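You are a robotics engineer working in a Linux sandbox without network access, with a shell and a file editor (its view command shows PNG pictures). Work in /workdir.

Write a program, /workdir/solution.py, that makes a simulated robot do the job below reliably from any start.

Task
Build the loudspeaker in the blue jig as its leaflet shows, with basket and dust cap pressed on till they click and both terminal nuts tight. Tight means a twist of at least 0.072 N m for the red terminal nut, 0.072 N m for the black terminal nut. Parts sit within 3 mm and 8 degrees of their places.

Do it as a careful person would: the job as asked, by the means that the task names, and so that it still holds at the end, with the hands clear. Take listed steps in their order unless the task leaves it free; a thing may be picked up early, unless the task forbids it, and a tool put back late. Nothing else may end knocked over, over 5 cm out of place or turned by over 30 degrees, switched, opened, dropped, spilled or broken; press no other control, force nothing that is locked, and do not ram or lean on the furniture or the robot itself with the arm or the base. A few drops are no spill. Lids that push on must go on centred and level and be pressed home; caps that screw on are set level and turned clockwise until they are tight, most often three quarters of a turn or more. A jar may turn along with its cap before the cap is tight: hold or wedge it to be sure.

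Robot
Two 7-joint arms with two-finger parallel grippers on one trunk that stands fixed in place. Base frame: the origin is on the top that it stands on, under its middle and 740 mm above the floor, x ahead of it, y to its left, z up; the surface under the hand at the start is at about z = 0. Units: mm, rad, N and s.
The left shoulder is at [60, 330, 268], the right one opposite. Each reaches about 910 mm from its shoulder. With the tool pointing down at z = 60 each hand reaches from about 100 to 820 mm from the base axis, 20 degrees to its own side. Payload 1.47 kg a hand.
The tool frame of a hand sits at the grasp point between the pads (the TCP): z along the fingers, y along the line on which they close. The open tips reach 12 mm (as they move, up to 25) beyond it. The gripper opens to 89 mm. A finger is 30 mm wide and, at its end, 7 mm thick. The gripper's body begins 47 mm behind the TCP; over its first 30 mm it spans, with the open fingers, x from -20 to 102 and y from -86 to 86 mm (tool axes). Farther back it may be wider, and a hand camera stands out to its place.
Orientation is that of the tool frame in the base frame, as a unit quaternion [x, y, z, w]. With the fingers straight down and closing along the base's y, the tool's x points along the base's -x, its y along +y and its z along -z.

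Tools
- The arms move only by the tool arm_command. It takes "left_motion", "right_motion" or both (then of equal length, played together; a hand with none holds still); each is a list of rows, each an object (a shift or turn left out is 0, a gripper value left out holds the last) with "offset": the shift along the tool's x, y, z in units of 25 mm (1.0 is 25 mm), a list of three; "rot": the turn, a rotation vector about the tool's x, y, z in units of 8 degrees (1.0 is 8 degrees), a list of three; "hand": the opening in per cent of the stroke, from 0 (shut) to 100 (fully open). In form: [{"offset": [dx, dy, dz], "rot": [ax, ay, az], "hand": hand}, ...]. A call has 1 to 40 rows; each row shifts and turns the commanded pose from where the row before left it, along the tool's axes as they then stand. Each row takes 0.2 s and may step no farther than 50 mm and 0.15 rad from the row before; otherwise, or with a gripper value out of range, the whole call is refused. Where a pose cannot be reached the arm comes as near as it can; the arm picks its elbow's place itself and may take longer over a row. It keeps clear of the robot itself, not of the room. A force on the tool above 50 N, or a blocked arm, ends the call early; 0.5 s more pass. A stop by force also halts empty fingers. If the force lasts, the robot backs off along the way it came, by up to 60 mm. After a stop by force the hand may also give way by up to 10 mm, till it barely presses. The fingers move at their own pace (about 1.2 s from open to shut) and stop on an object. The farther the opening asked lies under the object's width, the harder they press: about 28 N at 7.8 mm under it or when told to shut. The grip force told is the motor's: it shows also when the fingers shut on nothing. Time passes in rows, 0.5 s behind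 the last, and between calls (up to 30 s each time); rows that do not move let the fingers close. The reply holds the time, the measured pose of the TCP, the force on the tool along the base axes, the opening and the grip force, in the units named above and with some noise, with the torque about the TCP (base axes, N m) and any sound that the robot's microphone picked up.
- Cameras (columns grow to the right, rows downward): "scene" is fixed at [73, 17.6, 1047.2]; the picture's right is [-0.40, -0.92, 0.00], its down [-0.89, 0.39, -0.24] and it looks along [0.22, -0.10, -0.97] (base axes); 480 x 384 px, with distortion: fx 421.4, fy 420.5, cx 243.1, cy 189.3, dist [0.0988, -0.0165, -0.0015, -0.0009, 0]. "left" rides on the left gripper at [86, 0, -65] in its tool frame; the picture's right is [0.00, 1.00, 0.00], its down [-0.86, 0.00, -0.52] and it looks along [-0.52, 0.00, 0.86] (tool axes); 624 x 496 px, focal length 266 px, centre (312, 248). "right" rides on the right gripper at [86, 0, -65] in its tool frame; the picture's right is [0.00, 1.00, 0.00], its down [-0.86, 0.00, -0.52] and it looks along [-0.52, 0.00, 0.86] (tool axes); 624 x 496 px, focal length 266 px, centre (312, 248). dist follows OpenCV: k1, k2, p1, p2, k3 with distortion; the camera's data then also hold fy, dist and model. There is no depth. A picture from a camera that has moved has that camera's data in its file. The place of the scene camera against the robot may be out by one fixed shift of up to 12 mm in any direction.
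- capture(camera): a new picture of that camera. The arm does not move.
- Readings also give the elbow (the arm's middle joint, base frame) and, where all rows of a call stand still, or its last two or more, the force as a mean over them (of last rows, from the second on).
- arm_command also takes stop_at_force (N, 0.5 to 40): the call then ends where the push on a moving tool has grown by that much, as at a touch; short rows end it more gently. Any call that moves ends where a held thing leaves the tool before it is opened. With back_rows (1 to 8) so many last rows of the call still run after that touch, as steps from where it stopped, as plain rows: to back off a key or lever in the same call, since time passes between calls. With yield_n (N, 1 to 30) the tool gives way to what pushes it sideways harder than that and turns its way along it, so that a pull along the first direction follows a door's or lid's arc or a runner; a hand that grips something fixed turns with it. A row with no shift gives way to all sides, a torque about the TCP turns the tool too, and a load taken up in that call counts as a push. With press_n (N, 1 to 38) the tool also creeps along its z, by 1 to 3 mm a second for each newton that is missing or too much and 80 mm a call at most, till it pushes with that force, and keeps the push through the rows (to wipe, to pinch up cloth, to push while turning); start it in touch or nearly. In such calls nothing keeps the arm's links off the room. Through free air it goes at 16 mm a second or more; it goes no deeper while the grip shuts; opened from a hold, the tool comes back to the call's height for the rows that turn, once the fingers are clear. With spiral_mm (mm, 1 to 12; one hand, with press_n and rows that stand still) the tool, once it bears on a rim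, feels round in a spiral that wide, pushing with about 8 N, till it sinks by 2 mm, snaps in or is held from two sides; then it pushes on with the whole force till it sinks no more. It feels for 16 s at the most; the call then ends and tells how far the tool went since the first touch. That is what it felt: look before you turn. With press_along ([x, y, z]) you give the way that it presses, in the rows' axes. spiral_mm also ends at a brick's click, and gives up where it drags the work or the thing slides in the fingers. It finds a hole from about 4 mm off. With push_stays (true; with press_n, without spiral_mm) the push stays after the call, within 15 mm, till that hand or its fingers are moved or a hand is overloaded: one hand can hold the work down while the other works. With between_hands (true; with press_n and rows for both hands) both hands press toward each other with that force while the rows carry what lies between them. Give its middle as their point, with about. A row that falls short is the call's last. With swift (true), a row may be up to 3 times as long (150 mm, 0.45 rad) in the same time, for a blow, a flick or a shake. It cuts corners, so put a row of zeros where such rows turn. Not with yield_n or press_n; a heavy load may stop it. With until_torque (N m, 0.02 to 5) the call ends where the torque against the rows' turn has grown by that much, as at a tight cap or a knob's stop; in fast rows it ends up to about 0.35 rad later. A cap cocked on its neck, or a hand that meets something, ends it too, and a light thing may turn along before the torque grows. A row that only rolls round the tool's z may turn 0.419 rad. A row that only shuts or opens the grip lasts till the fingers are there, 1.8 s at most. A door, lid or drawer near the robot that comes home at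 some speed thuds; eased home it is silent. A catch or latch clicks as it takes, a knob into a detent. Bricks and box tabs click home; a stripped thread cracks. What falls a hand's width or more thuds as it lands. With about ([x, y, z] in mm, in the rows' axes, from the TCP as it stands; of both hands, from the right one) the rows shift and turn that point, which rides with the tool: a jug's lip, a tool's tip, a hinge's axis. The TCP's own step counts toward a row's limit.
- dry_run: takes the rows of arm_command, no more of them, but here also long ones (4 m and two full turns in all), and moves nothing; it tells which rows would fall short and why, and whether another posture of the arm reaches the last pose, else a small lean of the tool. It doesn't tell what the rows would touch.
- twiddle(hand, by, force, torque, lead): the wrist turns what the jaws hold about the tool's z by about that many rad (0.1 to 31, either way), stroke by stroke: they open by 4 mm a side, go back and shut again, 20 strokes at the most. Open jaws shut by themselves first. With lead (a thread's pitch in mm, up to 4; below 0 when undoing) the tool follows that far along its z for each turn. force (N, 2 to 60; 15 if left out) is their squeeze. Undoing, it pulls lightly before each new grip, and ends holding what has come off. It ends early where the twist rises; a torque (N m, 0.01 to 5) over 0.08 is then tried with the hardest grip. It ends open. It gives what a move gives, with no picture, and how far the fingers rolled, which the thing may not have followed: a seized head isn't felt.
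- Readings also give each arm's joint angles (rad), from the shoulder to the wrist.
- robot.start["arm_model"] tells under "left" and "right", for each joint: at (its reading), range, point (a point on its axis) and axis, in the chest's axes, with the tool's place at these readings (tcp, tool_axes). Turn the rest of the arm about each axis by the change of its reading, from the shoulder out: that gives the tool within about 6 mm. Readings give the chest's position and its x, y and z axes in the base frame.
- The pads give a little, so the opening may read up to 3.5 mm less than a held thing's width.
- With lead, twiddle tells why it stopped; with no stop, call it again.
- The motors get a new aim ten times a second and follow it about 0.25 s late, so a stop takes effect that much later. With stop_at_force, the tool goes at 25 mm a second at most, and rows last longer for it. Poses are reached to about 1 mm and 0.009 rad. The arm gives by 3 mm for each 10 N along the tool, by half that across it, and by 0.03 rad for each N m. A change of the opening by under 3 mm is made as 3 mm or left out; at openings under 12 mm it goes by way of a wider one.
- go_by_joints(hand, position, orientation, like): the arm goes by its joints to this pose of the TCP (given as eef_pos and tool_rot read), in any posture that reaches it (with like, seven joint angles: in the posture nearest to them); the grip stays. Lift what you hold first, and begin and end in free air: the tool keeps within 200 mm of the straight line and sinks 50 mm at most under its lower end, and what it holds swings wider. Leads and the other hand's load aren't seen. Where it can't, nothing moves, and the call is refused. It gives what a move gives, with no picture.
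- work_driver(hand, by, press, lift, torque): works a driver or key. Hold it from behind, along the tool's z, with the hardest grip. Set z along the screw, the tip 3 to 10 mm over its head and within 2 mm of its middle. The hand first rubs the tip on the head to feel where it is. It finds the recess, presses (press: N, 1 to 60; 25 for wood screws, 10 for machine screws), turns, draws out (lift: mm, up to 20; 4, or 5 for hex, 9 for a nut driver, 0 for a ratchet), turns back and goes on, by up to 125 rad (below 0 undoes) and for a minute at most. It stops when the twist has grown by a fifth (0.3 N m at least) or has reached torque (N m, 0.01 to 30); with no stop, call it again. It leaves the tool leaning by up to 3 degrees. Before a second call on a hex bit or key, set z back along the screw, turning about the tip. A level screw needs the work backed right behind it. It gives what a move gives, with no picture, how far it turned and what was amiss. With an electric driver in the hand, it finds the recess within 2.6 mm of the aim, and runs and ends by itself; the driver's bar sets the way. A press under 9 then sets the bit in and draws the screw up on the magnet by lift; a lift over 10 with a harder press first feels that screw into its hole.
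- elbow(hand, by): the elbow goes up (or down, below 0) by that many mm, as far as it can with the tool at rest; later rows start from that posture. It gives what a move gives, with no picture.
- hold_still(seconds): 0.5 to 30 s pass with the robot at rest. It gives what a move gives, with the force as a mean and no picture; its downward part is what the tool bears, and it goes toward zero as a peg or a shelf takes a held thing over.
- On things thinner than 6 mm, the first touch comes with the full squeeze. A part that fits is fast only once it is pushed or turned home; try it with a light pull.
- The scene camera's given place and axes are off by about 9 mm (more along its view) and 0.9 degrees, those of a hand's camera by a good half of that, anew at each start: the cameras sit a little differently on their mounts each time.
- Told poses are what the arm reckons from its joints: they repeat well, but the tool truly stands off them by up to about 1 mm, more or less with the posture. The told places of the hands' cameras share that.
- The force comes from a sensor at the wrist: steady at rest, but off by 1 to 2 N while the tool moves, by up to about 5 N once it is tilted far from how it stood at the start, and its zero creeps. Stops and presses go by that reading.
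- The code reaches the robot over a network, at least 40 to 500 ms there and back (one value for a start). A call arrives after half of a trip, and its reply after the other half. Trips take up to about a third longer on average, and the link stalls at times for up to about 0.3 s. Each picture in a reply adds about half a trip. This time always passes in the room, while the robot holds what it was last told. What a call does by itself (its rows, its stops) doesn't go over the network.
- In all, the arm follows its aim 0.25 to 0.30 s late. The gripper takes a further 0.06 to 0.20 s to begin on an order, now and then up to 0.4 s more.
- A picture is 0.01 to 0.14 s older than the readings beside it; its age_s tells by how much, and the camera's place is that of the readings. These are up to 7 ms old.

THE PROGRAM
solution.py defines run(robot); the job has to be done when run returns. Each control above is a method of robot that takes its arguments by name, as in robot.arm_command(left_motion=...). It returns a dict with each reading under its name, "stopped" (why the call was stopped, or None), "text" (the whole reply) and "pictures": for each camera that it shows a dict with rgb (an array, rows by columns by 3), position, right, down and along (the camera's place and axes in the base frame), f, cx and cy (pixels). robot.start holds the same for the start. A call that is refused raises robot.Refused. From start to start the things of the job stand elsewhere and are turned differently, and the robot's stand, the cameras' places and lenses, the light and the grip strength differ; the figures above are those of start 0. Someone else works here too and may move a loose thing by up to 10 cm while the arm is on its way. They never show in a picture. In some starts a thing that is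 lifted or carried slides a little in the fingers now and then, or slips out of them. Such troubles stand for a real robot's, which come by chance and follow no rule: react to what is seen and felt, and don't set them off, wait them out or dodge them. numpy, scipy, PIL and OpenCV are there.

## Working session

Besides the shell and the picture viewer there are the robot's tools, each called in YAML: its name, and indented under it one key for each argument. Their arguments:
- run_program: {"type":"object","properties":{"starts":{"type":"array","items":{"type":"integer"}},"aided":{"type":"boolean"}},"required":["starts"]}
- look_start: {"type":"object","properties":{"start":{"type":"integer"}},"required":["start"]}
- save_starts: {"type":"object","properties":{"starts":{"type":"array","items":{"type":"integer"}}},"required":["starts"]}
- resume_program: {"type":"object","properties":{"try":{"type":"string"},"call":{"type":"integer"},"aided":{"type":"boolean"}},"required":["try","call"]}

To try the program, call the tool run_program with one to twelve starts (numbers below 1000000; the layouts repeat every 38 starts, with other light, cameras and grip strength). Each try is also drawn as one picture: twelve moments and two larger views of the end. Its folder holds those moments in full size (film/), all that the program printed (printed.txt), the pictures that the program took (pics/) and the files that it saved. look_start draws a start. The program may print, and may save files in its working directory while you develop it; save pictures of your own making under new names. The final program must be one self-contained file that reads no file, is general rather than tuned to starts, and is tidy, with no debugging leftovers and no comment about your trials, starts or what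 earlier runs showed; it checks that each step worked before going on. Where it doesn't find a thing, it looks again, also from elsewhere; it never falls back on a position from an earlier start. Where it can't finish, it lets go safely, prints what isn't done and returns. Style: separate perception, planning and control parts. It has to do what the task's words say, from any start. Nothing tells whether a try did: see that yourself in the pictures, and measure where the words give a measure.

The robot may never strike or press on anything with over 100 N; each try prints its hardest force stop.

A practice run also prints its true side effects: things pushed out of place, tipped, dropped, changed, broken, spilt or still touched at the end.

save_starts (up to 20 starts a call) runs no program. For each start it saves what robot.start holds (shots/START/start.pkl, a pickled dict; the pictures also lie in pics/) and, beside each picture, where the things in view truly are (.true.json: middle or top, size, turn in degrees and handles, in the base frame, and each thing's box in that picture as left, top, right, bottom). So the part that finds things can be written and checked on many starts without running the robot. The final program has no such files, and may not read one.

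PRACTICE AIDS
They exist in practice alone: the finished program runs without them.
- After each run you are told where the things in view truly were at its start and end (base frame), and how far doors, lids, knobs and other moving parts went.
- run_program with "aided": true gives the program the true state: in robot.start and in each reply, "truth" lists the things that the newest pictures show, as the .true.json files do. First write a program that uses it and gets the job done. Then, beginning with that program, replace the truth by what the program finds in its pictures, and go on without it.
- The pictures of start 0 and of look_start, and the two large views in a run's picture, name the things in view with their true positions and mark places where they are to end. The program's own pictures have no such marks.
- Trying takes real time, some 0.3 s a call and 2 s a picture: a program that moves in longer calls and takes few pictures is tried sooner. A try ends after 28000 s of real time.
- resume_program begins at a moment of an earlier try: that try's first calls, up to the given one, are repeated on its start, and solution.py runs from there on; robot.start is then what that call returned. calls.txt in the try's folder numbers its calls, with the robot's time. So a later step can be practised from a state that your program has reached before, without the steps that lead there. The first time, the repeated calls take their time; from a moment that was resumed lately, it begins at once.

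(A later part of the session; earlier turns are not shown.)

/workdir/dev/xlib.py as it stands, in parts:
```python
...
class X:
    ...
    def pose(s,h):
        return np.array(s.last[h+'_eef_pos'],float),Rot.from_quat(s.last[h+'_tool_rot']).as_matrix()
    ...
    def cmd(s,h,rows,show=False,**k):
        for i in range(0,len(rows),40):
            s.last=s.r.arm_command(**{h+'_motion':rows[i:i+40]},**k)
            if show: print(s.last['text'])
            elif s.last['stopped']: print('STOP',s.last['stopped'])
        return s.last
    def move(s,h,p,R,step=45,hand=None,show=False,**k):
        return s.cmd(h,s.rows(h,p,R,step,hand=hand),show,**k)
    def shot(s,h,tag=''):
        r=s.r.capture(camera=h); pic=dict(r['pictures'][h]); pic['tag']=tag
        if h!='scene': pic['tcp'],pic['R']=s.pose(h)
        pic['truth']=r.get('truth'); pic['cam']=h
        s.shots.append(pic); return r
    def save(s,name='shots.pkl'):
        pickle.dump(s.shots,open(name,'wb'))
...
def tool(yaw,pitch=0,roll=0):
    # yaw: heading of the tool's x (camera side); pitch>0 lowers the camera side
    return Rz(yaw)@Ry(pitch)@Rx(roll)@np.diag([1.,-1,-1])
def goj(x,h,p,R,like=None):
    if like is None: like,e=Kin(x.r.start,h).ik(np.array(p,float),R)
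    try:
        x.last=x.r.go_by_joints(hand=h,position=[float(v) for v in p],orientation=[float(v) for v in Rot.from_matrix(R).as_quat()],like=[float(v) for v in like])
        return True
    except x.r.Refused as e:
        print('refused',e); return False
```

View /workdir/v/a.jpg

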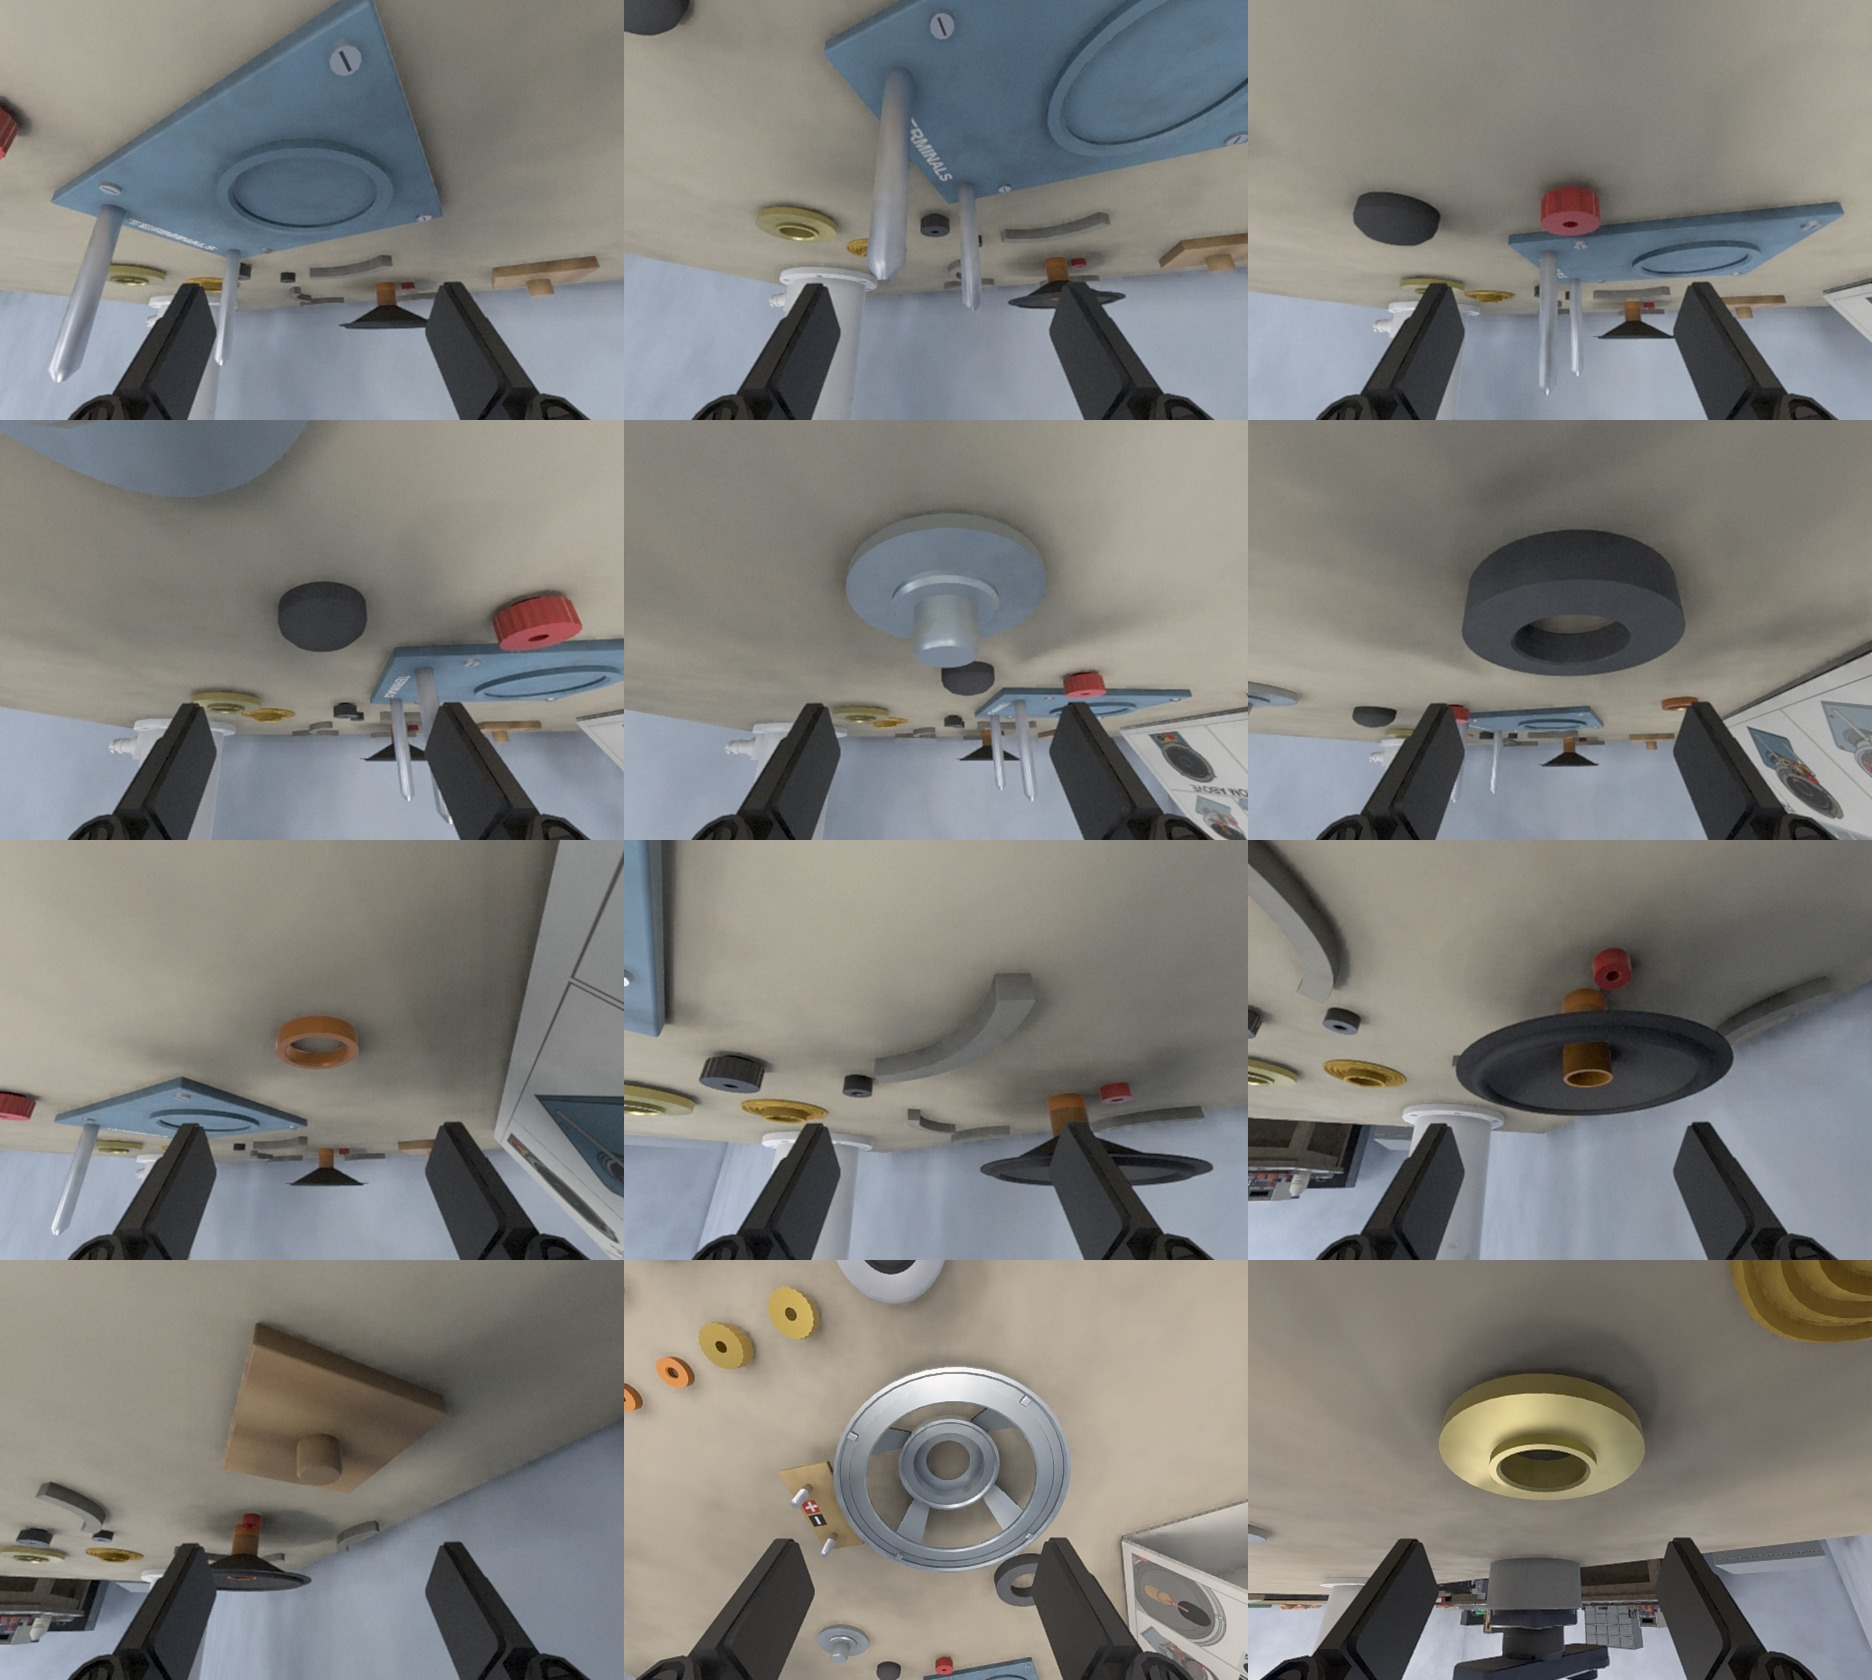

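```bash
cd /workdir; cat > dev/ba.py <<'E'
import numpy as np,cv2,pickle
from scipy.optimize import least_squares
from scipy.spatial.transform import Rotation as Rot
np.set_printoptions(precision=3,suppress=True,linewidth=150)
def told(s):
    R=np.array([s['right'],s['down'],s['along']],float).T
    u,_,v=np.linalg.svd(R); return np.array(s['position'],float),u@v
def cam(s,c):
    p,R=told(s); return p+R@c[:3],R@Rot.from_rotvec(c[3:6]).as_matrix()
def proj(s,c,X):
    p,R=cam(s,c); Y=(np.asarray(X)-p)@R; f=s['f']+(c[6] if len(c)>6 else 0)
    return Y[...,:2]/Y[...,2:]*f+[s['cx']-.5,s['cy']-.5]
def rays(s,c,uv):
    p,R=cam(s,c); f=s['f']+(c[6] if len(c)>6 else 0)
    n=(np.asarray(uv,float)-[s['cx']-.5,s['cy']-.5]-(c[8:10] if len(c)>8 else 0))/f
    if len(c)>7: n=n*(1+c[7]*(n**2).sum(-1,keepdims=True))
    d=np.concatenate([n,np.ones(n.shape[:-1]+(1,))],-1)@R.T
    return p,d/np.linalg.norm(d,axis=-1,keepdims=True)
def matches(S):
    sift=cv2.SIFT_create(1500,contrastThreshold=0.02);F=[]
    for s in S:
        g=cv2.cvtColor(s['rgb'],cv2.COLOR_RGB2GRAY)
        k,d=sift.detectAndCompute(g,None);F.append((np.array([a.pt for a in k])-0.25,d))
    M=[]
    for i in range(len(S)):
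        for j in range(i):
            if np.linalg.norm(S[i]['position']-S[j]['position'])<25: continue
            m=[a for a,b in cv2.BFMatcher().knnMatch(F[i][1],F[j][1],k=2) if a.distance<0.7*b.distance]
            if len(m)<8: continue
            a=F[i][0][[x.queryIdx for x in m]];b=F[j][0][[x.trainIdx for x in m]]
            ok=(np.abs(epi(S,(i,j,a,b),np.zeros(6)))<14)&(np.linalg.norm(a-b,axis=1)>3)
            if ok.sum()>5: 
                ok=np.where(ok)[0][::max(1,ok.sum()//30)]; M.append((i,j,a[ok],b[ok]))
    return M
def epi(S,m,c):
    i,j,a,b=m;p,d=rays(S[i],c,a);q,e=rays(S[j],c,b);t=q-p
    n1=np.cross(t,d);n2=np.cross(t,e)
    return 266*(n1*e).sum(1)/np.sqrt((n1**2).sum(1)+(n2**2).sum(1))
def solve(S,M,n=6):
    c=np.zeros(n)
    for fs in (3,1,0.3):
        r=least_squares(lambda c:np.concatenate([epi(S,m,c) for m in M]),c,loss='cauchy',f_scale=fs,x_scale=[1,1,1,.003,.003,.003,1,.01,1,1][:n]);c=r.x
    print(n,c[:3],np.degrees(c[3:6]),c[6:],len(r.fun),np.median(np.abs(r.fun)))
    return c
if __name__=='__main__':
    A=pickle.load(open('runs/004_start0/shots.pkl','rb'));B=pickle.load(open('runs/005_start0/shots.pkl','rb'))
    out={}
    for h in('right','left'):
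        S=[s for s in (A+B if h=='right' else B) if s['cam']==h and s['tag']!='stand']
        for s in S[:30:6]:
            p,R=told(s);print(s['R'].T@(p-s['tcp']),np.degrees(Rot.from_matrix(s['R'].T@R).as_rotvec()))
        M=matches(S)
        for n in (10,8,7,6): c=solve(S,M,n)
        out[h]=c
    pickle.dump(out,open('dev/cal0.pkl','wb'))
E
time python3 dev/ba.py
```

```text
[ 86.124   0.086 -64.091] [-24.442 -24.448  87.605]
[ 85.849   0.456 -64.279] [-24.522 -24.362  87.529]
[ 85.816  -0.19  -64.499] [-24.37  -24.359  87.558]
[ 85.905   0.431 -64.39 ] [-24.435 -24.437  87.505]
[ 87.164   0.127 -65.222] [-24.54  -24.302  87.608]
10 [-2.886 -0.644  2.4  ] [-0.962 -0.145  0.346] [ 1.303 -0.001  0.306  0.273] 8474 0.43703035814466984
8 [-3.018 -0.837  2.39 ] [-0.937 -0.171  0.353] [ 1.389 -0.001] 8474 0.4365352417492271
7 [-3.04  -0.776  2.478] [-0.933 -0.17   0.354] [1.366] 8474 0.4372786943952486
6 [-3.077 -0.205  3.206] [-0.855 -0.166  0.353] [] 8474 0.43577278875694114
[ 86.243  -0.557 -64.444] [-24.463 -24.245  87.71 ]
[ 86.061   0.044 -64.767] [-24.316 -24.441  87.631]
[ 86.509  -0.136 -64.883] [-24.434 -24.413  87.659]
10 [3.854 3.771 3.959] [-0.058  0.663 -0.199] [ 1.178 -0.003 -0.397 -0.8  ] 1266 0.24840999063377506
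8 [3.875 4.162 3.85 ] [-0.167  0.736 -0.224] [ 1.048 -0.003] 1266 0.2573230026784406
7 [4.032 4.279 5.103] [-0.12   0.689 -0.124] [0.21] 1266 0.24815476016285964
6 [4.081 4.333 5.232] [-0.11   0.678 -0.115] [] 1266 0.24619941312571025
real	0m50.554s
user	1m9.254s
sys	0m0.823s
```

```bash
cd /workdir; python3 - <<'E'
import json,pickle,numpy as np,cv2
L=[]
im=np.full((750,1250,3),255,np.uint8)
def P(x,y): return (int(420-y),int(670-x))
for b in(330,-330):
    cv2.circle(im,P(60,b),63,(0,0,0),2);cv2.circle(im,P(60,b),215,(0,0,255),1);cv2.circle(im,P(60,b),700,(0,0,255),1)
cv2.circle(im,P(0,0),40,(0,0,0),2)
for i in range(38):
    d=json.load(open(f'shots/{i}/pics/000_scene.true.json'))
    for t in d['things']:
        c=t['centre'];r=np.hypot(c[0]-60,c[1]+330);l=np.hypot(c[0]-60,c[1]-330)
        if 'leaflet' in t['name'] or 'stand' in t['name']: continue
        cv2.circle(im,P(*c[:2]),4,(255,0,0) if 'cone' in t['name'] else (0,160,0) if 'basket' in t['name'] else (90,90,90),-1)
        if r<165 or r>620 or np.hypot(*c[:2])<170 or ('cone' in t['name'] and r<240): L.append((round(r),round(l),i,t['name'],c[:2],t['yaw']))
for l in sorted(L): print(l)
cv2.imwrite('v/a.png',im)
E
```

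```text
(86, 574, 24, 'gasket segment', [56.0, -244.0], 176.0)
(102, 565, 7, 'top plate', [94.0, -234.0], 48.0)
(103, 686, 26, 'gasket segment', [161.0, -349.0], 73.0)
(105, 655, 22, 'gasket segment', [164.0, -317.0], 77.0)
(109, 699, 7, 'yellow spider', [165.0, -361.0], -87.0)
(110, 716, 20, 'black terminal collar', [158.0, -379.0], 16.0)
(115, 738, 30, 'gasket segment', [150.0, -402.0], 3.0)
(116, 560, 32, 'black terminal collar', [114.0, -227.0], -159.0)
(119, 674, 16, 'black terminal nut', [179.0, -333.0], 52.0)
(120, 556, 4, 'gasket segment', [114.0, -223.0], 118.0)
(120, 613, 30, 'copper ring', [166.0, -274.0], -91.0)
(121, 670, 6, 'red terminal nut', [181.0, -329.0], -46.0)
(123, 683, 17, 'gasket segment', [182.0, -342.0], -146.0)
(124, 580, 17, 'gasket segment', [148.0, -243.0], -137.0)
(128, 780, 14, 'red terminal nut', [109.0, -448.0], 146.0)
(132, 622, 33, 'gasket segment', [182.0, -280.0], 40.0)
(132, 639, 29, 'gasket segment', [188.0, -296.0], 86.0)
(132, 708, 11, 'gasket segment', [187.0, -367.0], -20.0)
(132, 781, 29, 'gasket segment', [117.0, -449.0], 40.0)
(133, 599, 26, 'top plate', [172.0, -258.0], 166.0)
(133, 686, 12, 'gasket segment', [192.0, -343.0], 23.0)
(133, 782, 14, 'gasket segment', [2.0, -450.0], 155.0)
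(134, 540, 31, 'gasket segment', [113.0, -207.0], 99.0)
(134, 600, 16, 'copper ring', [174.0, -259.0], 103.0)
(135, 663, 15, 'ring magnet', [195.0, -319.0], 139.0)
(136, 588, 24, 'gasket segment', [168.0, -248.0], -1.0)
(137, 633, 14, 'pole plate', [191.0, -289.0], 21.0)
(137, 723, 25, 'top plate', [187.0, -382.0], 171.0)
(138, 559, 10, 'top plate', [146.0, -222.0], 33.0)
(139, 662, 3, 'top plate', [198.0, -317.0], -75.0)
(144, 759, 36, 'red terminal collar', [172.0, -421.0], -124.0)
(145, 595, 34, 'red terminal collar', [182.0, -252.0], -4.0)
(146, 633, 19, 'ring magnet', [200.0, -287.0], -158.0)
(146, 754, 23, 'yellow spider', [179.0, -415.0], 84.0)
(146, 761, 3, 'red terminal nut', [172.0, -423.0], 150.0)
(146, 789, 10, 'gasket segment', [134.0, -456.0], -26.0)
(147, 590, 8, 'pole plate', [181.0, -247.0], 168.0)
(147, 654, 27, 'speaker cone', [205.0, -308.0], 139.0)
(148, 545, 29, 'red terminal nut', [144.0, -208.0], -34.0)
(148, 556, 23, 'ring magnet', [156.0, -218.0], -7.0)
(148, 622, 2, 'gasket segment', [198.0, -276.0], 144.0)
(148, 633, 9, 'speaker cone', [202.0, -287.0], 71.0)
(148, 659, 21, 'black terminal nut', [207.0, -312.0], -84.0)
(149, 802, 34, 'black terminal collar', [107.0, -471.0], -173.0)
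(150, 518, 6, 'pole plate', [102.0, -186.0], 176.0)
(150, 699, 36, 'pole plate', [208.0, -353.0], 1.0)
(150, 767, 7, 'red terminal collar', [174.0, -428.0], 73.0)
(151, 597, 0, 'yellow spider', [190.0, -253.0], 1.0)
(152, 548, 35, 'gasket segment', [154.0, -210.0], -64.0)
(153, 654, 1, 'gasket segment', [211.0, -306.0], -83.0)
(153, 792, 15, 'copper ring', [143.0, -458.0], 156.0)
(155, 708, 18, 'gasket segment', [212.0, -361.0], -119.0)
(157, 598, 31, 'dust cap', [196.0, -252.0], 67.0)
(157, 611, 7, 'gasket segment', [203.0, -264.0], -75.0)
(157, 625, 13, 'gasket segment', [208.0, -277.0], -33.0)
(159, 675, 37, 'gasket segment', [219.0, -326.0], -17.0)
(160, 580, 37, 'gasket segment', [189.0, -235.0], 50.0)
(162, 748, 21, 'gasket segment', [204.0, -404.0], -60.0)
(162, 792, 19, 'gasket segment', [163.0, -455.0], 145.0)
(163, 746, 29, 'gasket segment', [207.0, -401.0], 74.0)
(165, 502, 18, 'copper ring', [100.0, -170.0], 75.0)
(173, 487, 30, 'red terminal collar', [59.0, -157.0], -74.0)
(176, 728, 13, 'speaker cone', [229.0, -378.0], 85.0)
(181, 480, 22, 'pole plate', [78.0, -150.0], 47.0)
(185, 845, 6, 'speaker cone', [71.0, -515.0], -55.0)
(198, 815, 16, 'speaker cone', [197.0, -473.0], -142.0)
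(201, 738, 28, 'speaker cone', [254.0, -382.0], -35.0)
(208, 459, 23, 'pole plate', [104.0, -127.0], 77.0)
(234, 440, 31, 'pole plate', [126.0, -105.0], 8.0)
(235, 769, 4, 'speaker cone', [282.0, -406.0], 176.0)
(236, 429, 30, 'black terminal collar', [96.0, -97.0], -6.0)
(239, 609, 11, 'speaker cone', [281.0, -238.0], 76.0)
(262, 408, 31, 'black terminal nut', [2.0, -74.0], 35.0)
(273, 413, 35, 'pole plate', [152.0, -73.0], 122.0)
(277, 408, 7, 'dust cap', [149.0, -68.0], 96.0)
(312, 370, 17, 'pole plate', [146.0, -30.0], 148.0)
(316, 357, 2, 'ring magnet', [127.0, -21.0], -160.0)
(357, 336, 34, 'ring magnet', [166.0, 11.0], -23.0)
(371, 323, 18, 'pole plate', [167.0, 25.0], -144.0)
(621, 280, 27, 'ring magnet', [323.0, 233.0], 167.0)
(626, 539, 21, 'speaker basket', [536.0, 77.0], -167.0)
(627, 367, 0, 'speaker basket', [402.0, 196.0], -84.0)
(629, 255, 11, 'copper ring', [302.0, 251.0], -106.0)
(635, 382, 4, 'speaker basket', [417.0, 195.0], 80.0)
(640, 1186, 10, 'gasket segment', [538.0, -755.0], 168.0)
(653, 361, 1, 'ring magnet', [405.0, 224.0], -64.0)
(676, 378, 20, 'pole plate', [427.0, 238.0], -88.0)
(680, 462, 11, 'speaker basket', [500.0, 189.0], 92.0)
```

View /workdir/v/a.png

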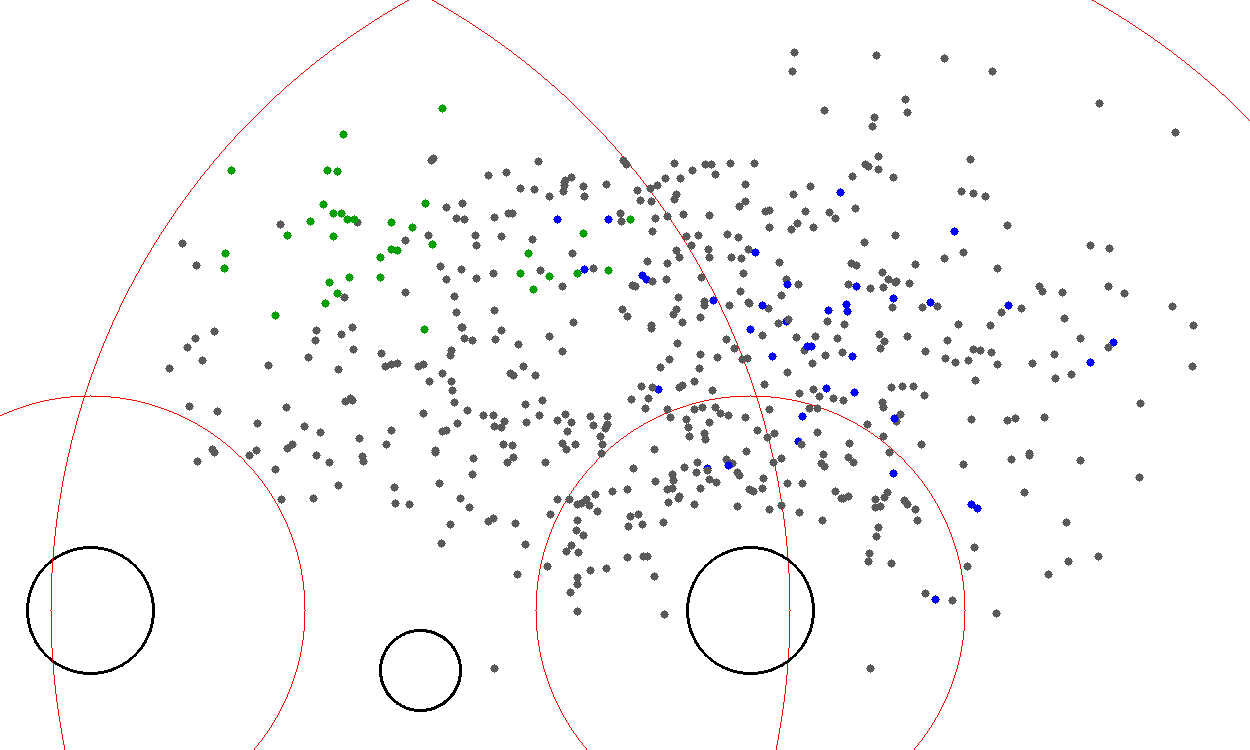

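```bash
cd /workdir; cat > dev/e3.py <<'E'
def longrows(p0,R0,poses):
    rows=[]
    for p,R in poses:
        p=np.array(p,float)
        rows.append({'offset':list(map(float,R0.T@(p-p0)/25)),'rot':list(map(float,np.degrees(Rot.from_matrix(R0.T@R).as_rotvec())/8))}); p0,R0=p,R
    return rows
def st(x,h,tag=''):
    r=x.last; print(tag,r['t'],r[h+'_eef_pos'],r[h+'_tool_rot'],r[h+'_joint angles'],r[h+'_contact_force'],r[h+'_width'])
def run(robot):
    x=X(robot);h='right'
    goj(x,'left',[350,400,300],tool(20))
    goj(x,h,[350,-250,280],tool(0)); st(x,h,'goj')
    for i in range(3):
        x.last=robot.hold_still(seconds=0.5); st(x,h,'hold')
    x.cmd(h,[{'offset':[0,-1.8,0]}]*3); st(x,h,'y+135')
    for i in range(4):
        p=robot.capture(camera=h)['pictures'][h]; print(p['position'],p['along'],p['age_s'])
    for i in range(2):
        x.last=robot.hold_still(seconds=0.5); st(x,h,'hold')
    x.cmd(h,[{}]); st(x,h,'zero row')
    x.cmd(h,[{}]); st(x,h,'zero row')
    for i in range(4):
        x.cmd(h,[{'offset':[0.3/25,0,0]}]); st(x,h,'x+.3')
    for i in range(4):
        x.cmd(h,[{'offset':[-0.3/25,0,0]}]); st(x,h,'x-.3')
    for i in range(2):
        x.cmd(h,[{'offset':[0,0,1.6]}]*2); st(x,h,'z-80')
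        x.cmd(h,[{'offset':[0,0,-1.6]}]*2+[{}]*2); st(x,h,'z+80 still')
    x.cmd(h,[{'offset':[0,0,1.6]}]*3+[{'offset':[0,0,.4]},{'offset':[0,0,.2]},{},{}]); st(x,h,'z-135 eased')
    for i in range(2):
        p=robot.capture(camera=h)['pictures'][h]; print(p['position'],p['along'],p['age_s'])
    for w in (50,20,0,10,12,100):
        x.cmd(h,[{'hand':w}]); st(x,h,f'hand {w}'); x.shot(h,f'hand{w}')
    x.move(h,[400,-330,150],tool(0));st(x,h)
    p0,R0=x.pose(h)
    for pitch in (-50,-35,-20,0,20,35):
      for yaw in (0,45,90,135,165,-90,-135):
        if pitch<0 and abs(yaw)<90 or pitch>0 and abs(yaw)>90: continue
        t=time.time()
        P=[([400,-330,100],tool(yaw)),([330,-330,28],tool(yaw,pitch))]+[([60+r,-330,28],tool(yaw,pitch)) for r in range(230,70,-10)]
        r=robot.dry_run(right_motion=longrows(p0,R0,P))['text']
        import re
        m=re.search(r'\(row (\d+): (.*)',r)
        print(pitch,yaw,round(time.time()-t,1),(260-10*int(m[1]),m[2]) if m else r)
    x.save()
E
cat dev/xlib.py dev/e3.py > solution.py
```

```text
(no output)
```

run_program:
  starts: [0]

```text
start 0: the program ran to its end; ended at 42 s after 72 calls; force stops 0; side effects: none; picture: runs/006_start0/film.png
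truly, at the start (base frame, mm): pole plate middle [240.0, 29.0, 11.0], turned 51.0 degrees; copper ring middle [498.0, -86.0, 3.0], turned 72.0 degrees; ring magnet middle [448.0, 63.0, 6.0], turned -177.0 degrees; top plate middle [176.0, -175.0, 6.0], turned 107.0 degrees; black terminal collar middle [285.0, -262.0, 4.0], turned 87.0 degrees; yellow spider middle [190.0, -253.0, 4.0], turned 1.0 degrees; speaker cone middle [349.0, -366.0, 24.0], turned 25.0 degrees; gasket segment middle [363.0, -472.0, 5.0], turned 7.0 degrees; gasket segment middle [237.0, -354.0, 5.0], turned 70.0 degrees; gasket segment middle [227.0, -429.0, 5.0], turned -1.0 degrees; gasket segment middle [348.0, -262.0, 5.0], turned -176.0 degrees; speaker basket middle [402.0, 196.0, 29.0], turned -84.0 degrees; red terminal nut middle [330.0, -52.0, 6.0], turned 47.0 degrees; black terminal nut middle [271.0, -211.0, 6.0], turned -49.0 degrees; dust cap middle [260.0, -47.0, 7.0], turned -137.0 degrees; cone stand middle [490.0, -380.0, 12.0], turned -90.0 degrees
truly, at the end (base frame, mm): pole plate middle [240.0, 29.0, 11.0], turned 51.0 degrees; copper ring middle [498.0, -86.0, 3.0], turned 72.0 degrees; ring magnet middle [448.0, 63.0, 6.0], turned -177.0 degrees; top plate middle [176.0, -175.0, 6.0], turned 107.0 degrees; black terminal collar middle [285.0, -262.0, 4.0], turned 87.0 degrees; yellow spider middle [190.0, -253.0, 4.0], turned 1.0 degrees; speaker cone middle [349.0, -366.0, 24.0], turned 25.0 degrees; gasket segment middle [363.0, -472.0, 5.0], turned 7.0 degrees; gasket segment middle [237.0, -354.0, 5.0], turned 70.0 degrees; gasket segment middle [227.0, -429.0, 5.0], turned -1.0 degrees; gasket segment middle [348.0, -262.0, 5.0], turned -176.0 degrees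; speaker basket middle [402.0, 196.0, 29.0], turned -84.0 degrees; red terminal nut middle [330.0, -52.0, 6.0], turned 47.0 degrees; black terminal nut middle [271.0, -211.0, 6.0], turned -49.0 degrees; dust cap middle [260.0, -47.0, 7.0], turned -137.0 degrees; cone stand middle [490.0, -380.0, 12.0], turned -90.0 degrees
 posture reaches the last pose from here)")
-20 165 0.6 (140, "the arm would meet the robot's body; short by 6.0 mm and 0.0 rad; no clear posture reaches the last pose from here)")
-20 -90 0.4 (170, "the arm would meet the robot's body; short by 5.0 mm and 0.0 rad; no clear posture reaches the last pose from here)")
-20 -135 0.5 (130, "the arm would meet the robot's body; short by 6.0 mm and 0.0 rad; no clear posture reaches the last pose from here)")
0 0 0.3 (170, 'joint 4 at its end (1 is at the shoulder); short by 10.0 mm and 0.0 rad; no clear posture reaches the last pose from here)')
0 45 0.3 (170, 'joint 4 at its end (1 is at the shoulder); short by 10.0 mm and 0.0 rad; no clear posture reaches the last pose from here)')
0 90 0.4 (170, 'joint 4 at its end (1 is at the shoulder); short by 10.0 mm and 0.0 rad; no clear posture reaches the last pose from here)')
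0 135 0.5 (170, 'joint 4 at its end (1 is at the shoulder); short by 10.0 mm and 0.0 rad; no clear posture reaches the last pose from here)')
0 165 0.6 (170, 'joint 4 at its end (1 is at the shoulder); short by 10.0 mm and 0.0 rad; no clear posture reaches the last pose from here)')
0 -90 0.4 (170, 'joint 4 at its end (1 is at the shoulder); short by 10.0 mm and 0.0 rad; no clear posture reaches the last pose from here)')
0 -135 0.5 (180, "the arm would meet the robot's body; short by 10.0 mm and 0.0 rad; no clear posture reaches the last pose from here)")
20 0 0.3 (90, "the arm would meet the robot's body; short by 8.0 mm and 0.0 rad; no clear posture reaches the last pose from here; it does with the tool turned by [-0.349, 0.367, 0.122] rad about the base axes)")
20 45 0.3 (120, "the arm would meet the robot's body; short by 5.0 mm and 0.0 rad; no clear posture reaches the last pose from here)")
20 90 0.4 (170, "the arm would meet the robot's body; short by 5.0 mm and 0.0 rad; no clear posture reaches the last pose from here)")
20 -90 0.4 (160, "the arm would meet the robot's body; short by 10.0 mm and 0.0 rad; no clear posture reaches the last pose from here)")
35 0 0.3 every row is in reach
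35 45 0.3 (120, "the arm would meet the robot's body; short by 6.0 mm and 0.0 rad; no clear posture reaches the last pose from here)")
35 90 0.5 (150, "the arm would meet the robot's body; short by 13.0 mm and 0.0 rad; no clear posture reaches the last pose from here)")
35 -90 0.5 (150, "the arm would meet the robot's body; short by 13.0 mm and 0.0 rad; no clear posture reaches the last pose from here)")
```

```bash
cd /workdir; cat $(ls -d runs/*|tail -1)/printed.txt | cut -c1-200
```

```text
goj 7.0 [349.9, -249.8, 280.4] [1.0, 0.0, 0.0, 0.001] [0.253, -0.616, 0.014, 2.438, 0.007, 1.318, 0.264] [0.1, 0.1, 0.0] 88.9
hold 8.1 [350.1, -249.9, 280.5] [1.0, -0.001, 0.0, 0.0] [0.251, -0.616, 0.016, 2.438, 0.009, 1.318, 0.264] [0.0, 0.0, 0.0] 88.9
hold 9.1 [350.1, -249.9, 280.5] [1.0, -0.001, 0.0, 0.0] [0.251, -0.616, 0.016, 2.438, 0.009, 1.318, 0.264] [0.0, -0.1, 0.1] 88.9
hold 10.2 [350.1, -249.9, 280.5] [1.0, -0.001, 0.0, 0.0] [0.251, -0.616, 0.016, 2.438, 0.009, 1.318, 0.264] [0.0, 0.0, 0.1] 88.9
y+135 12.2 [349.8, -115.9, 279.6] [1.0, -0.002, 0.0, 0.0] [0.34, -0.414, 0.251, 2.283, 0.105, 1.264, 0.543] [-0.1, 0.1, 0.0] 88.9
[ 436.9 -115.8  344.1] [-5.157e-01  5.000e-04 -8.567e-01] 0.114
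[ 436.9 -115.9  344.1] [-5.157e-01  5.000e-04 -8.567e-01] 0.114
[ 436.9 -115.8  344.1] [-5.157e-01  4.000e-04 -8.567e-01] 0.114
[ 436.8 -115.8  344.1] [-5.157e-01  4.000e-04 -8.567e-01] 0.114
hold 13.6 [349.8, -115.9, 279.6] [1.0, -0.001, 0.0, 0.0] [0.34, -0.414, 0.251, 2.281, 0.105, 1.264, 0.543] [-0.1, 0.1, 0.1] 88.9
hold 14.7 [349.8, -115.9, 279.6] [1.0, -0.001, 0.0, 0.0] [0.34, -0.414, 0.251, 2.281, 0.105, 1.264, 0.543] [-0.2, 0.1, 0.0] 88.9
zero row 16.2 [350.2, -114.9, 279.8] [1.0, -0.001, 0.0, 0.0] [0.34, -0.41, 0.253, 2.279, 0.103, 1.262, 0.545] [-0.1, 0.1, 0.3] 88.9
zero row 17.0 [350.2, -115.0, 279.9] [1.0, -0.001, 0.0, 0.0] [0.34, -0.41, 0.253, 2.279, 0.105, 1.262, 0.545] [-0.2, 0.0, 0.2] 88.9
x+.3 17.8 [350.2, -115.0, 279.9] [1.0, -0.001, 0.0, 0.0] [0.34, -0.41, 0.253, 2.279, 0.105, 1.262, 0.545] [-0.1, 0.1, 0.2] 88.9
x+.3 18.6 [350.2, -115.0, 279.9] [1.0, -0.001, 0.0, 0.0] [0.34, -0.41, 0.253, 2.279, 0.105, 1.262, 0.545] [-0.2, 0.1, 0.2] 88.9
x+.3 19.4 [350.4, -115.0, 279.9] [1.0, -0.001, 0.001, 0.0] [0.34, -0.41, 0.253, 2.279, 0.103, 1.262, 0.543] [-0.3, 0.1, 0.1] 88.9
x+.3 20.2 [351.1, -115.4, 279.7] [1.0, -0.001, 0.0, 0.0] [0.34, -0.408, 0.251, 2.278, 0.103, 1.262, 0.543] [-0.1, 0.1, 0.1] 88.9
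x-.3 21.0 [351.1, -115.4, 279.6] [1.0, -0.001, 0.0, 0.0] [0.34, -0.408, 0.251, 2.278, 0.103, 1.262, 0.543] [-0.1, 0.0, 0.1] 88.9
x-.3 21.8 [351.1, -115.4, 279.6] [1.0, -0.001, 0.0, 0.0] [0.34, -0.408, 0.251, 2.278, 0.103, 1.262, 0.543] [-0.1, 0.0, 0.1] 88.9
x-.3 22.6 [350.1, -114.9, 279.5] [1.0, -0.001, 0.0, 0.0] [0.34, -0.41, 0.253, 2.279, 0.105, 1.262, 0.545] [-0.1, 0.0, 0.2] 88.9
x-.3 23.4 [350.2, -115.0, 279.6] [1.0, -0.001, 0.0, 0.0] [0.34, -0.41, 0.253, 2.279, 0.105, 1.262, 0.545] [-0.1, -0.1, 0.1] 88.9
z-80 24.4 [350.4, -114.7, 200.2] [1.0, -0.001, -0.001, 0.001] [0.34, -0.346, 0.279, 2.457, 0.108, 1.023, 0.55] [-0.3, 0.1, 0.0] 88.9
z+80 still 25.8 [349.8, -115.3, 280.1] [1.0, -0.002, 0.0, 0.0] [0.337, -0.414, 0.257, 2.279, 0.106, 1.264, 0.543] [0.0, 0.1, 0.0] 88.9
z-80 26.7 [350.1, -115.4, 200.4] [1.0, -0.001, 0.0, 0.001] [0.337, -0.349, 0.281, 2.459, 0.11, 1.023, 0.546] [0.0, 0.1, 0.3] 88.9
z+80 still 28.1 [350.0, -115.4, 279.6] [1.0, -0.002, 0.0, 0.0] [0.332, -0.414, 0.26, 2.281, 0.106, 1.262, 0.541] [0.0, 0.2, -0.1] 88.9
z-135 eased 30.1 [350.0, -114.9, 144.9] [1.0, -0.001, 0.0, 0.0] [0.328, -0.258, 0.307, 2.553, 0.103, 0.836, 0.56] [-0.1, 0.0, 0.2] 88.9
[ 437.2 -115.1  209.5] [-5.160e-01  3.000e-04 -8.566e-01] 0.113
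[ 437.2 -115.1  209.5] [-5.160e-01  3.000e-04 -8.567e-01] 0.113
hand 50 31.9 [350.0, -114.9, 144.9] [1.0, -0.001, 0.0, 0.0] [0.328, -0.258, 0.307, 2.553, 0.103, 0.836, 0.56] [-0.1, 0.2, 0.3] 44.4
hand 20 33.4 [350.0, -114.9, 144.9] [1.0, -0.001, 0.001, 0.0] [0.328, -0.258, 0.307, 2.553, 0.103, 0.836, 0.56] [-0.1, 0.1, 0.3] 17.5
hand 0 34.7 [350.0, -114.9, 144.8] [1.0, -0.001, 0.0, 0.0] [0.328, -0.258, 0.307, 2.553, 0.103, 0.836, 0.56] [-0.1, 0.1, 0.3] 0.0
hand 10 35.8 [350.0, -114.9, 144.8] [1.0, -0.001, 0.0, 0.0] [0.328, -0.258, 0.307, 2.553, 0.103, 0.836, 0.56] [-0.2, 0.1, 0.3] 10.1
hand 12 36.7 [350.0, -114.9, 144.8] [1.0, -0.001, 0.0, 0.0] [0.328, -0.258, 0.307, 2.553, 0.103, 0.836, 0.56] [-0.2, 0.0, 0.3] 10.1
hand 100 38.8 [350.0, -114.9, 144.7] [1.0, -0.001, 0.0, 0.0] [0.328, -0.258, 0.307, 2.553, 0.103, 0.836, 0.56] [-0.2, 0.1, 0.3] 88.9
 40.4 [400.1, -331.2, 150.4] [1.0, -0.001, 0.0, -0.001] [0.072, -0.333, -0.075, 2.615, -0.03, 0.859, 0.021] [-0.4, 0.1, 0.0] 88.9
-50 90 0.6 (150, "the arm would meet the robot's body; short by 4.0 mm and 0.0 rad; no clear posture reaches the last pose from here)")
-50 135 0.6 (120, "the arm would meet the robot's body; short by 9.0 mm and 0.0 rad; no clear posture reaches the last pose from here)")
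-50 165 0.7 (90, "the arm would meet the robot's body; short by 10.0 mm and 0.0 rad; no clear posture reaches the last pose from here; it does with the tool turned by [-0.332, 0.087, 0.401] rad about 
-50 -90 0.5 (150, "the arm would meet the robot's body; short by 4.0 mm and 0.0 rad; no clear posture reaches the last pose from here)")
-50 -135 0.6 (120, "the arm would meet the robot's body; short by 9.0 mm and 0.0 rad; no clear posture reaches the last pose from here)")
-35 90 0.6 (150, "the arm would meet the robot's body; short by 13.0 mm and 0.0 rad; no clear posture reaches the last pose from here)")
-35 135 0.6 (120, "the arm would meet the robot's body; short by 6.0 mm and 0.0 rad; no clear posture reaches the last pose from here)")
-35 165 0.6 (110, "the arm would meet the robot's body; short by 6.0 mm and 0.0 rad; no clear posture reaches the last pose from here)")
-35 -90 0.4 (160, "the arm would meet the robot's body; short by 4.0 mm and 0.0 rad; no clear posture reaches the last pose from here)")
-35 -135 0.5 (120, "the arm would meet the robot's body; short by 6.0 mm and 0.0 rad; no clear posture reaches the last pose from here)")
-20 90 0.4 (160, "the arm would meet the robot's body; short by 10.0 mm and 0.0 rad; no clear posture reaches the last pose from here)")
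-20 135 0.6 (120, "the arm would meet the robot's body; short by 5.0 mm and 0.0 rad; no clear posture reaches the last pose from here)")
-20 165 0.6 (140, "the arm would meet the robot's body; short by 6.0 mm and 0.0 rad; no clear posture reaches the last pose from here)")
-20 -90 0.4 (170, "the arm would meet the robot's body; short by 5.0 mm and 0.0 rad; no clear posture reaches the last pose from here)")
-20 -135 0.5 (130, "the arm would meet the robot's body; short by 6.0 mm and 0.0 rad; no clear posture reaches the last pose from here)")
0 0 0.3 (170, 'joint 4 at its end (1 is at the shoulder); short by 10.0 mm and 0.0 rad; no clear posture reaches the last pose from here)')
0 45 0.3 (170, 'joint 4 at its end (1 is at the shoulder); short by 10.0 mm and 0.0 rad; no clear posture reaches the last pose from here)')
0 90 0.4 (170, 'joint 4 at its end (1 is at the shoulder); short by 10.0 mm and 0.0 rad; no clear posture reaches the last pose from here)')
0 135 0.5 (170, 'joint 4 at its end (1 is at the shoulder); short by 10.0 mm and 0.0 rad; no clear posture reaches the last pose from here)')
0 165 0.6 (170, 'joint 4 at its end (1 is at the shoulder); short by 10.0 mm and 0.0 rad; no clear posture reaches the last pose from here)')
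0 -90 0.4 (170, 'joint 4 at its end (1 is at the shoulder); short by 10.0 mm and 0.0 rad; no clear posture reaches the last pose from here)')
0 -135 0.5 (180, "the arm would meet the robot's body; short by 10.0 mm and 0.0 rad; no clear posture reaches the last pose from here)")
20 0 0.3 (90, "the arm would meet the robot's body; short by 8.0 mm and 0.0 rad; no clear posture reaches the last pose from here; it does with the tool turned by [-0.349, 0.367, 0.122] rad about the 
20 45 0.3 (120, "the arm would meet the robot's body; short by 5.0 mm and 0.0 rad; no clear posture reaches the last pose from here)")
20 90 0.4 (170, "the arm would meet the robot's body; short by 5.0 mm and 0.0 rad; no clear posture reaches the last pose from here)")
20 -90 0.4 (160, "the arm would meet the robot's body; short by 10.0 mm and 0.0 rad; no clear posture reaches the last pose from here)")
35 0 0.3 every row is in reach
35 45 0.3 (120, "the arm would meet the robot's body; short by 6.0 mm and 0.0 rad; no clear posture reaches the last pose from here)")
35 90 0.5 (150, "the arm would meet the robot's body; short by 13.0 mm and 0.0 rad; no clear posture reaches the last pose from here)")
35 -90 0.5 (150, "the arm would meet the robot's body; short by 13.0 mm and 0.0 rad; no clear posture reaches the last pose from here)")
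```

```bash
cd /workdir; python3 - <<'E'
import sys;sys.path.insert(0,'dev')
from ba import *
for f,h in (('005','right'),('005','left'),('004','right'),('006','right')):
  B=[s for s in pickle.load(open(f'runs/{f}_start0/shots.pkl','rb')) if s['cam']==h]
  print(f,h)
  for s in B[::3]:
    p,R=told(s); print(s['tcp'],(p-s['tcp']-s['R']@[86,0,-65]).round(1), np.degrees(Rot.from_matrix(s['R'].T@R).as_rotvec()).round(2))
for i in range(8):
    s=pickle.load(open(f'shots/{i}/start.pkl','rb'))
    print([ (s['pictures'][h]['position']-s[h+'_eef_pos']).round(1) for h in ('left','right')],s['pictures']['right']['along'])
E
```

```text
005 right
[ 421.6 -129.   214.2] [ 0.7  0.1 -0.7] [-24.32 -24.36  87.64]
[ 370.6 -113.4  164.7] [ 0.4  0.3 -0.6] [-24.43 -24.44  87.51]
[ 390.2 -135.6  192.2] [ 0.7 -0.  -0.6] [-24.37 -24.5   87.63]
[ 410.7 -102.5   84.6] [ 0.7  0.9 -0.5] [-24.54 -24.3   87.61]
[ 304.  -146.8   81.8] [ 0.7 -0.1 -0.8] [-24.37 -24.41  87.8 ]
[262.7 -22.7  71.6] [ 0.2  0.8 -0.3] [-24.43 -24.37  87.67]
[242.8  -8.   45.1] [ 0.5  0.  -0.9] [-24.53 -24.44  87.55]
[510.4 -63.6  69.7] [ 0.8  0.4 -1. ] [-24.49 -24.42  87.72]
[ 261.9 -226.9   49.3] [ 0.8  0.1 -0.5] [-24.45 -24.37  87.66]
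[ 397.2 -345.6  109.8] [ 1.  -0.1 -0.5] [-24.39 -24.37  87.69]
[ 477.9 -385.    65.2] [ 1.6  0.2 -0.8] [-24.47 -24.74  87.63]
005 left
[451.6  99.6 214.6] [ 0.2  0.6 -0.6] [-24.46 -24.25  87.71]
[473.8 126.8 208.8] [ 0.  -0.1  0.1] [-24.35 -24.4   87.72]
[427.2 161.7 147.5] [-0.1  0.  -0.2] [-24.32 -24.44  87.63]
[423.7 167.4 144.2] [ 0.1 -0.3 -0.1] [-24.34 -24.42  87.56]
[404.8 203.5 106.2] [ 0.   0.5 -0.1] [-24.43 -24.41  87.66]
[ 159.1 -174.1  108.8] [ 0.6 -0.3 -0.5] [-24.37 -24.37  87.67]
004 right
[529.1 -17.2 164.9] [ 0.3  0.1 -0.9] [-24.44 -24.45  87.61]
[ 561.1 -209.2  128.6] [ 1.  -0.1 -0.5] [-24.32 -24.52  87.53]
[ 613.7 -209.6  200.2] [ 0.5  0.5 -0.5] [-24.52 -24.36  87.53]
[614.5  14.  201. ] [ 0.7  0.2 -1. ] [-24.32 -24.57  87.57]
[ 667.9 -131.6  273.5] [ 0.4 -0.2 -0.3] [-24.37 -24.36  87.56]
006 right
[ 350.  -114.9  144.9] [ 1.2 -0.  -0.4] [-24.39 -24.28  87.7 ]
[ 350.  -114.9  144.8] [ 1.2  0.1 -0.3] [-24.39 -24.28  87.7 ]
[array([-86. ,   0.1,  64.8]), array([-85.6,   0. ,  64.1])] [ 0.518 -0.002 -0.856]
[array([-86.4,  -0.3,  64.5]), array([-86.2,  -1.3,  64.1])] [ 0.518 -0.    -0.856]
[array([-85.9,   0.3,  64.7]), array([-89.5,   0.8,  62.1])] [ 0.516  0.001 -0.857]
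[array([-86.8,  -0.3,  64.8]), array([-87.2,  -0.5,  64.4])] [ 0.515  0.003 -0.857]
[array([-86. ,  -0.4,  64.8]), array([-85.9,  -1. ,  64.5])] [ 0.518 -0.001 -0.855]
[array([-85.9,  -0.2,  64.7]), array([-85.9,  -0.6,  64.3])] [ 0.516 -0.001 -0.857]
[array([-86.4,   0. ,  64.7]), array([-85.2,   0. ,  63.9])] [ 0.517 -0.001 -0.856]
[array([-86.7,  -0.3,  64.7]), array([-87.4,  -0.4,  63.8])] [ 0.52  -0.    -0.854]
```

```bash
cd /workdir; cat >> dev/xlib.py <<'E'
def lookj(x,h,target,dist,R,v=200,tag='',u=312):
    al=np.array([-0.5177,0,0.8555]);dn=np.array([-0.8555,0,-0.5177])
    d=al+dn*(v-248)/266.4+np.array([0,1,0])*(u-312)/266.4; d/=np.linalg.norm(d)
    p=np.array(target)-R@d*dist-R@np.array([86,0,-65.])
    return atj(x,h,p,R,tag)
def atj(x,h,p,R,tag=''):
    if goj(x,h,p,R):
        if x.last['stopped']: print('STOP',x.last['stopped'])
        x.last=x.r.hold_still(seconds=0.5); x.shot(h,tag); x.shots[-1]['q']=x.last[h+'_joint angles']
        print(tag,x.last['t'],np.round(p),(np.array(x.last[h+'_eef_pos'])-p).round(1),x.last[h+'_joint angles'])
    else: print(tag,np.round(p))
E
cat > dev/e4.py <<'E'
def run(robot):
    x=X(robot);h='right'
    goj(x,'left',[350,480,330],tool(30))
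    for p,R in [([350,-200,250],tool(90)),([400,-150,220],tool(180)),([380,-100,200],tool(150,20)),([400,-220,170],tool(190,30)),([400,-150,180],tool(120,-10)),([380,-150,180],tool(60,0,20)),([380,-130,170],tool(0,0)),([380,-150,200],tool(-60,10)),([380,-150,200],tool(-120,0,-15)),
        ([330,-200,200],tool(-30,45)),([300,-80,150],tool(0,45)),([250,-150,150],tool(-50,30)),([250,50,150],tool(30,40)),([330,-300,200],tool(60,45)),([400,-350,200],tool(120,35))]:
        atj(x,h,p,R,'cal')
    for n,t,d,yaws in [('jig',(360,-146,5),200,(0,90,180)),('cap',(260,-47,7),150,(0,)),('pole',(240,29,11),150,(0,)),('magnet',(448,63,6),145,(180,)),('copper',(498,-86,3),150,(180,)),('gasket',(348,-262,5),180,(90,)),('cone',(349,-366,30),150,(90,)),('top',(176,-175,6),150,(40,)),('spider',(190,-253,6),150,(40,)),('basket',(402,196,30),160,(180,))]:
        for yaw in yaws:
            pitch=-10 if n in('top','spider') else -28
            if n in('top','spider'): lookj(x,h,t,d+10,tool(yaw,0),v=340,tag=n)
            else: lookj(x,h,t,d,tool(yaw,pitch),v=235,tag=n)
        p,R=x.pose(h); x.move(h,p+[0,0,90],R)
    goj(x,h,[330,0,200],tool(-60))
    for yaw,pitch,d in [(-90,35,150),(-90,10,170),(-60,25,150),(-110,45,190)]:
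        lookj(x,h,(402,196,35),d,tool(yaw,pitch),v=200,tag='basket')
    goj(x,h,[330,50,200],tool(180))
    for yaw,pitch,d in [(180,35,150),(200,10,170),(220,40,150)]:
        lookj(x,h,(385,196,40),d,tool(yaw,pitch),v=200,tag='basket')
    lookj(x,h,(330,190,45),100,tool(190,10),v=200,tag='board')
    x.save()
E
cat dev/xlib.py dev/e4.py > solution.py
```

```text
(no output)
```

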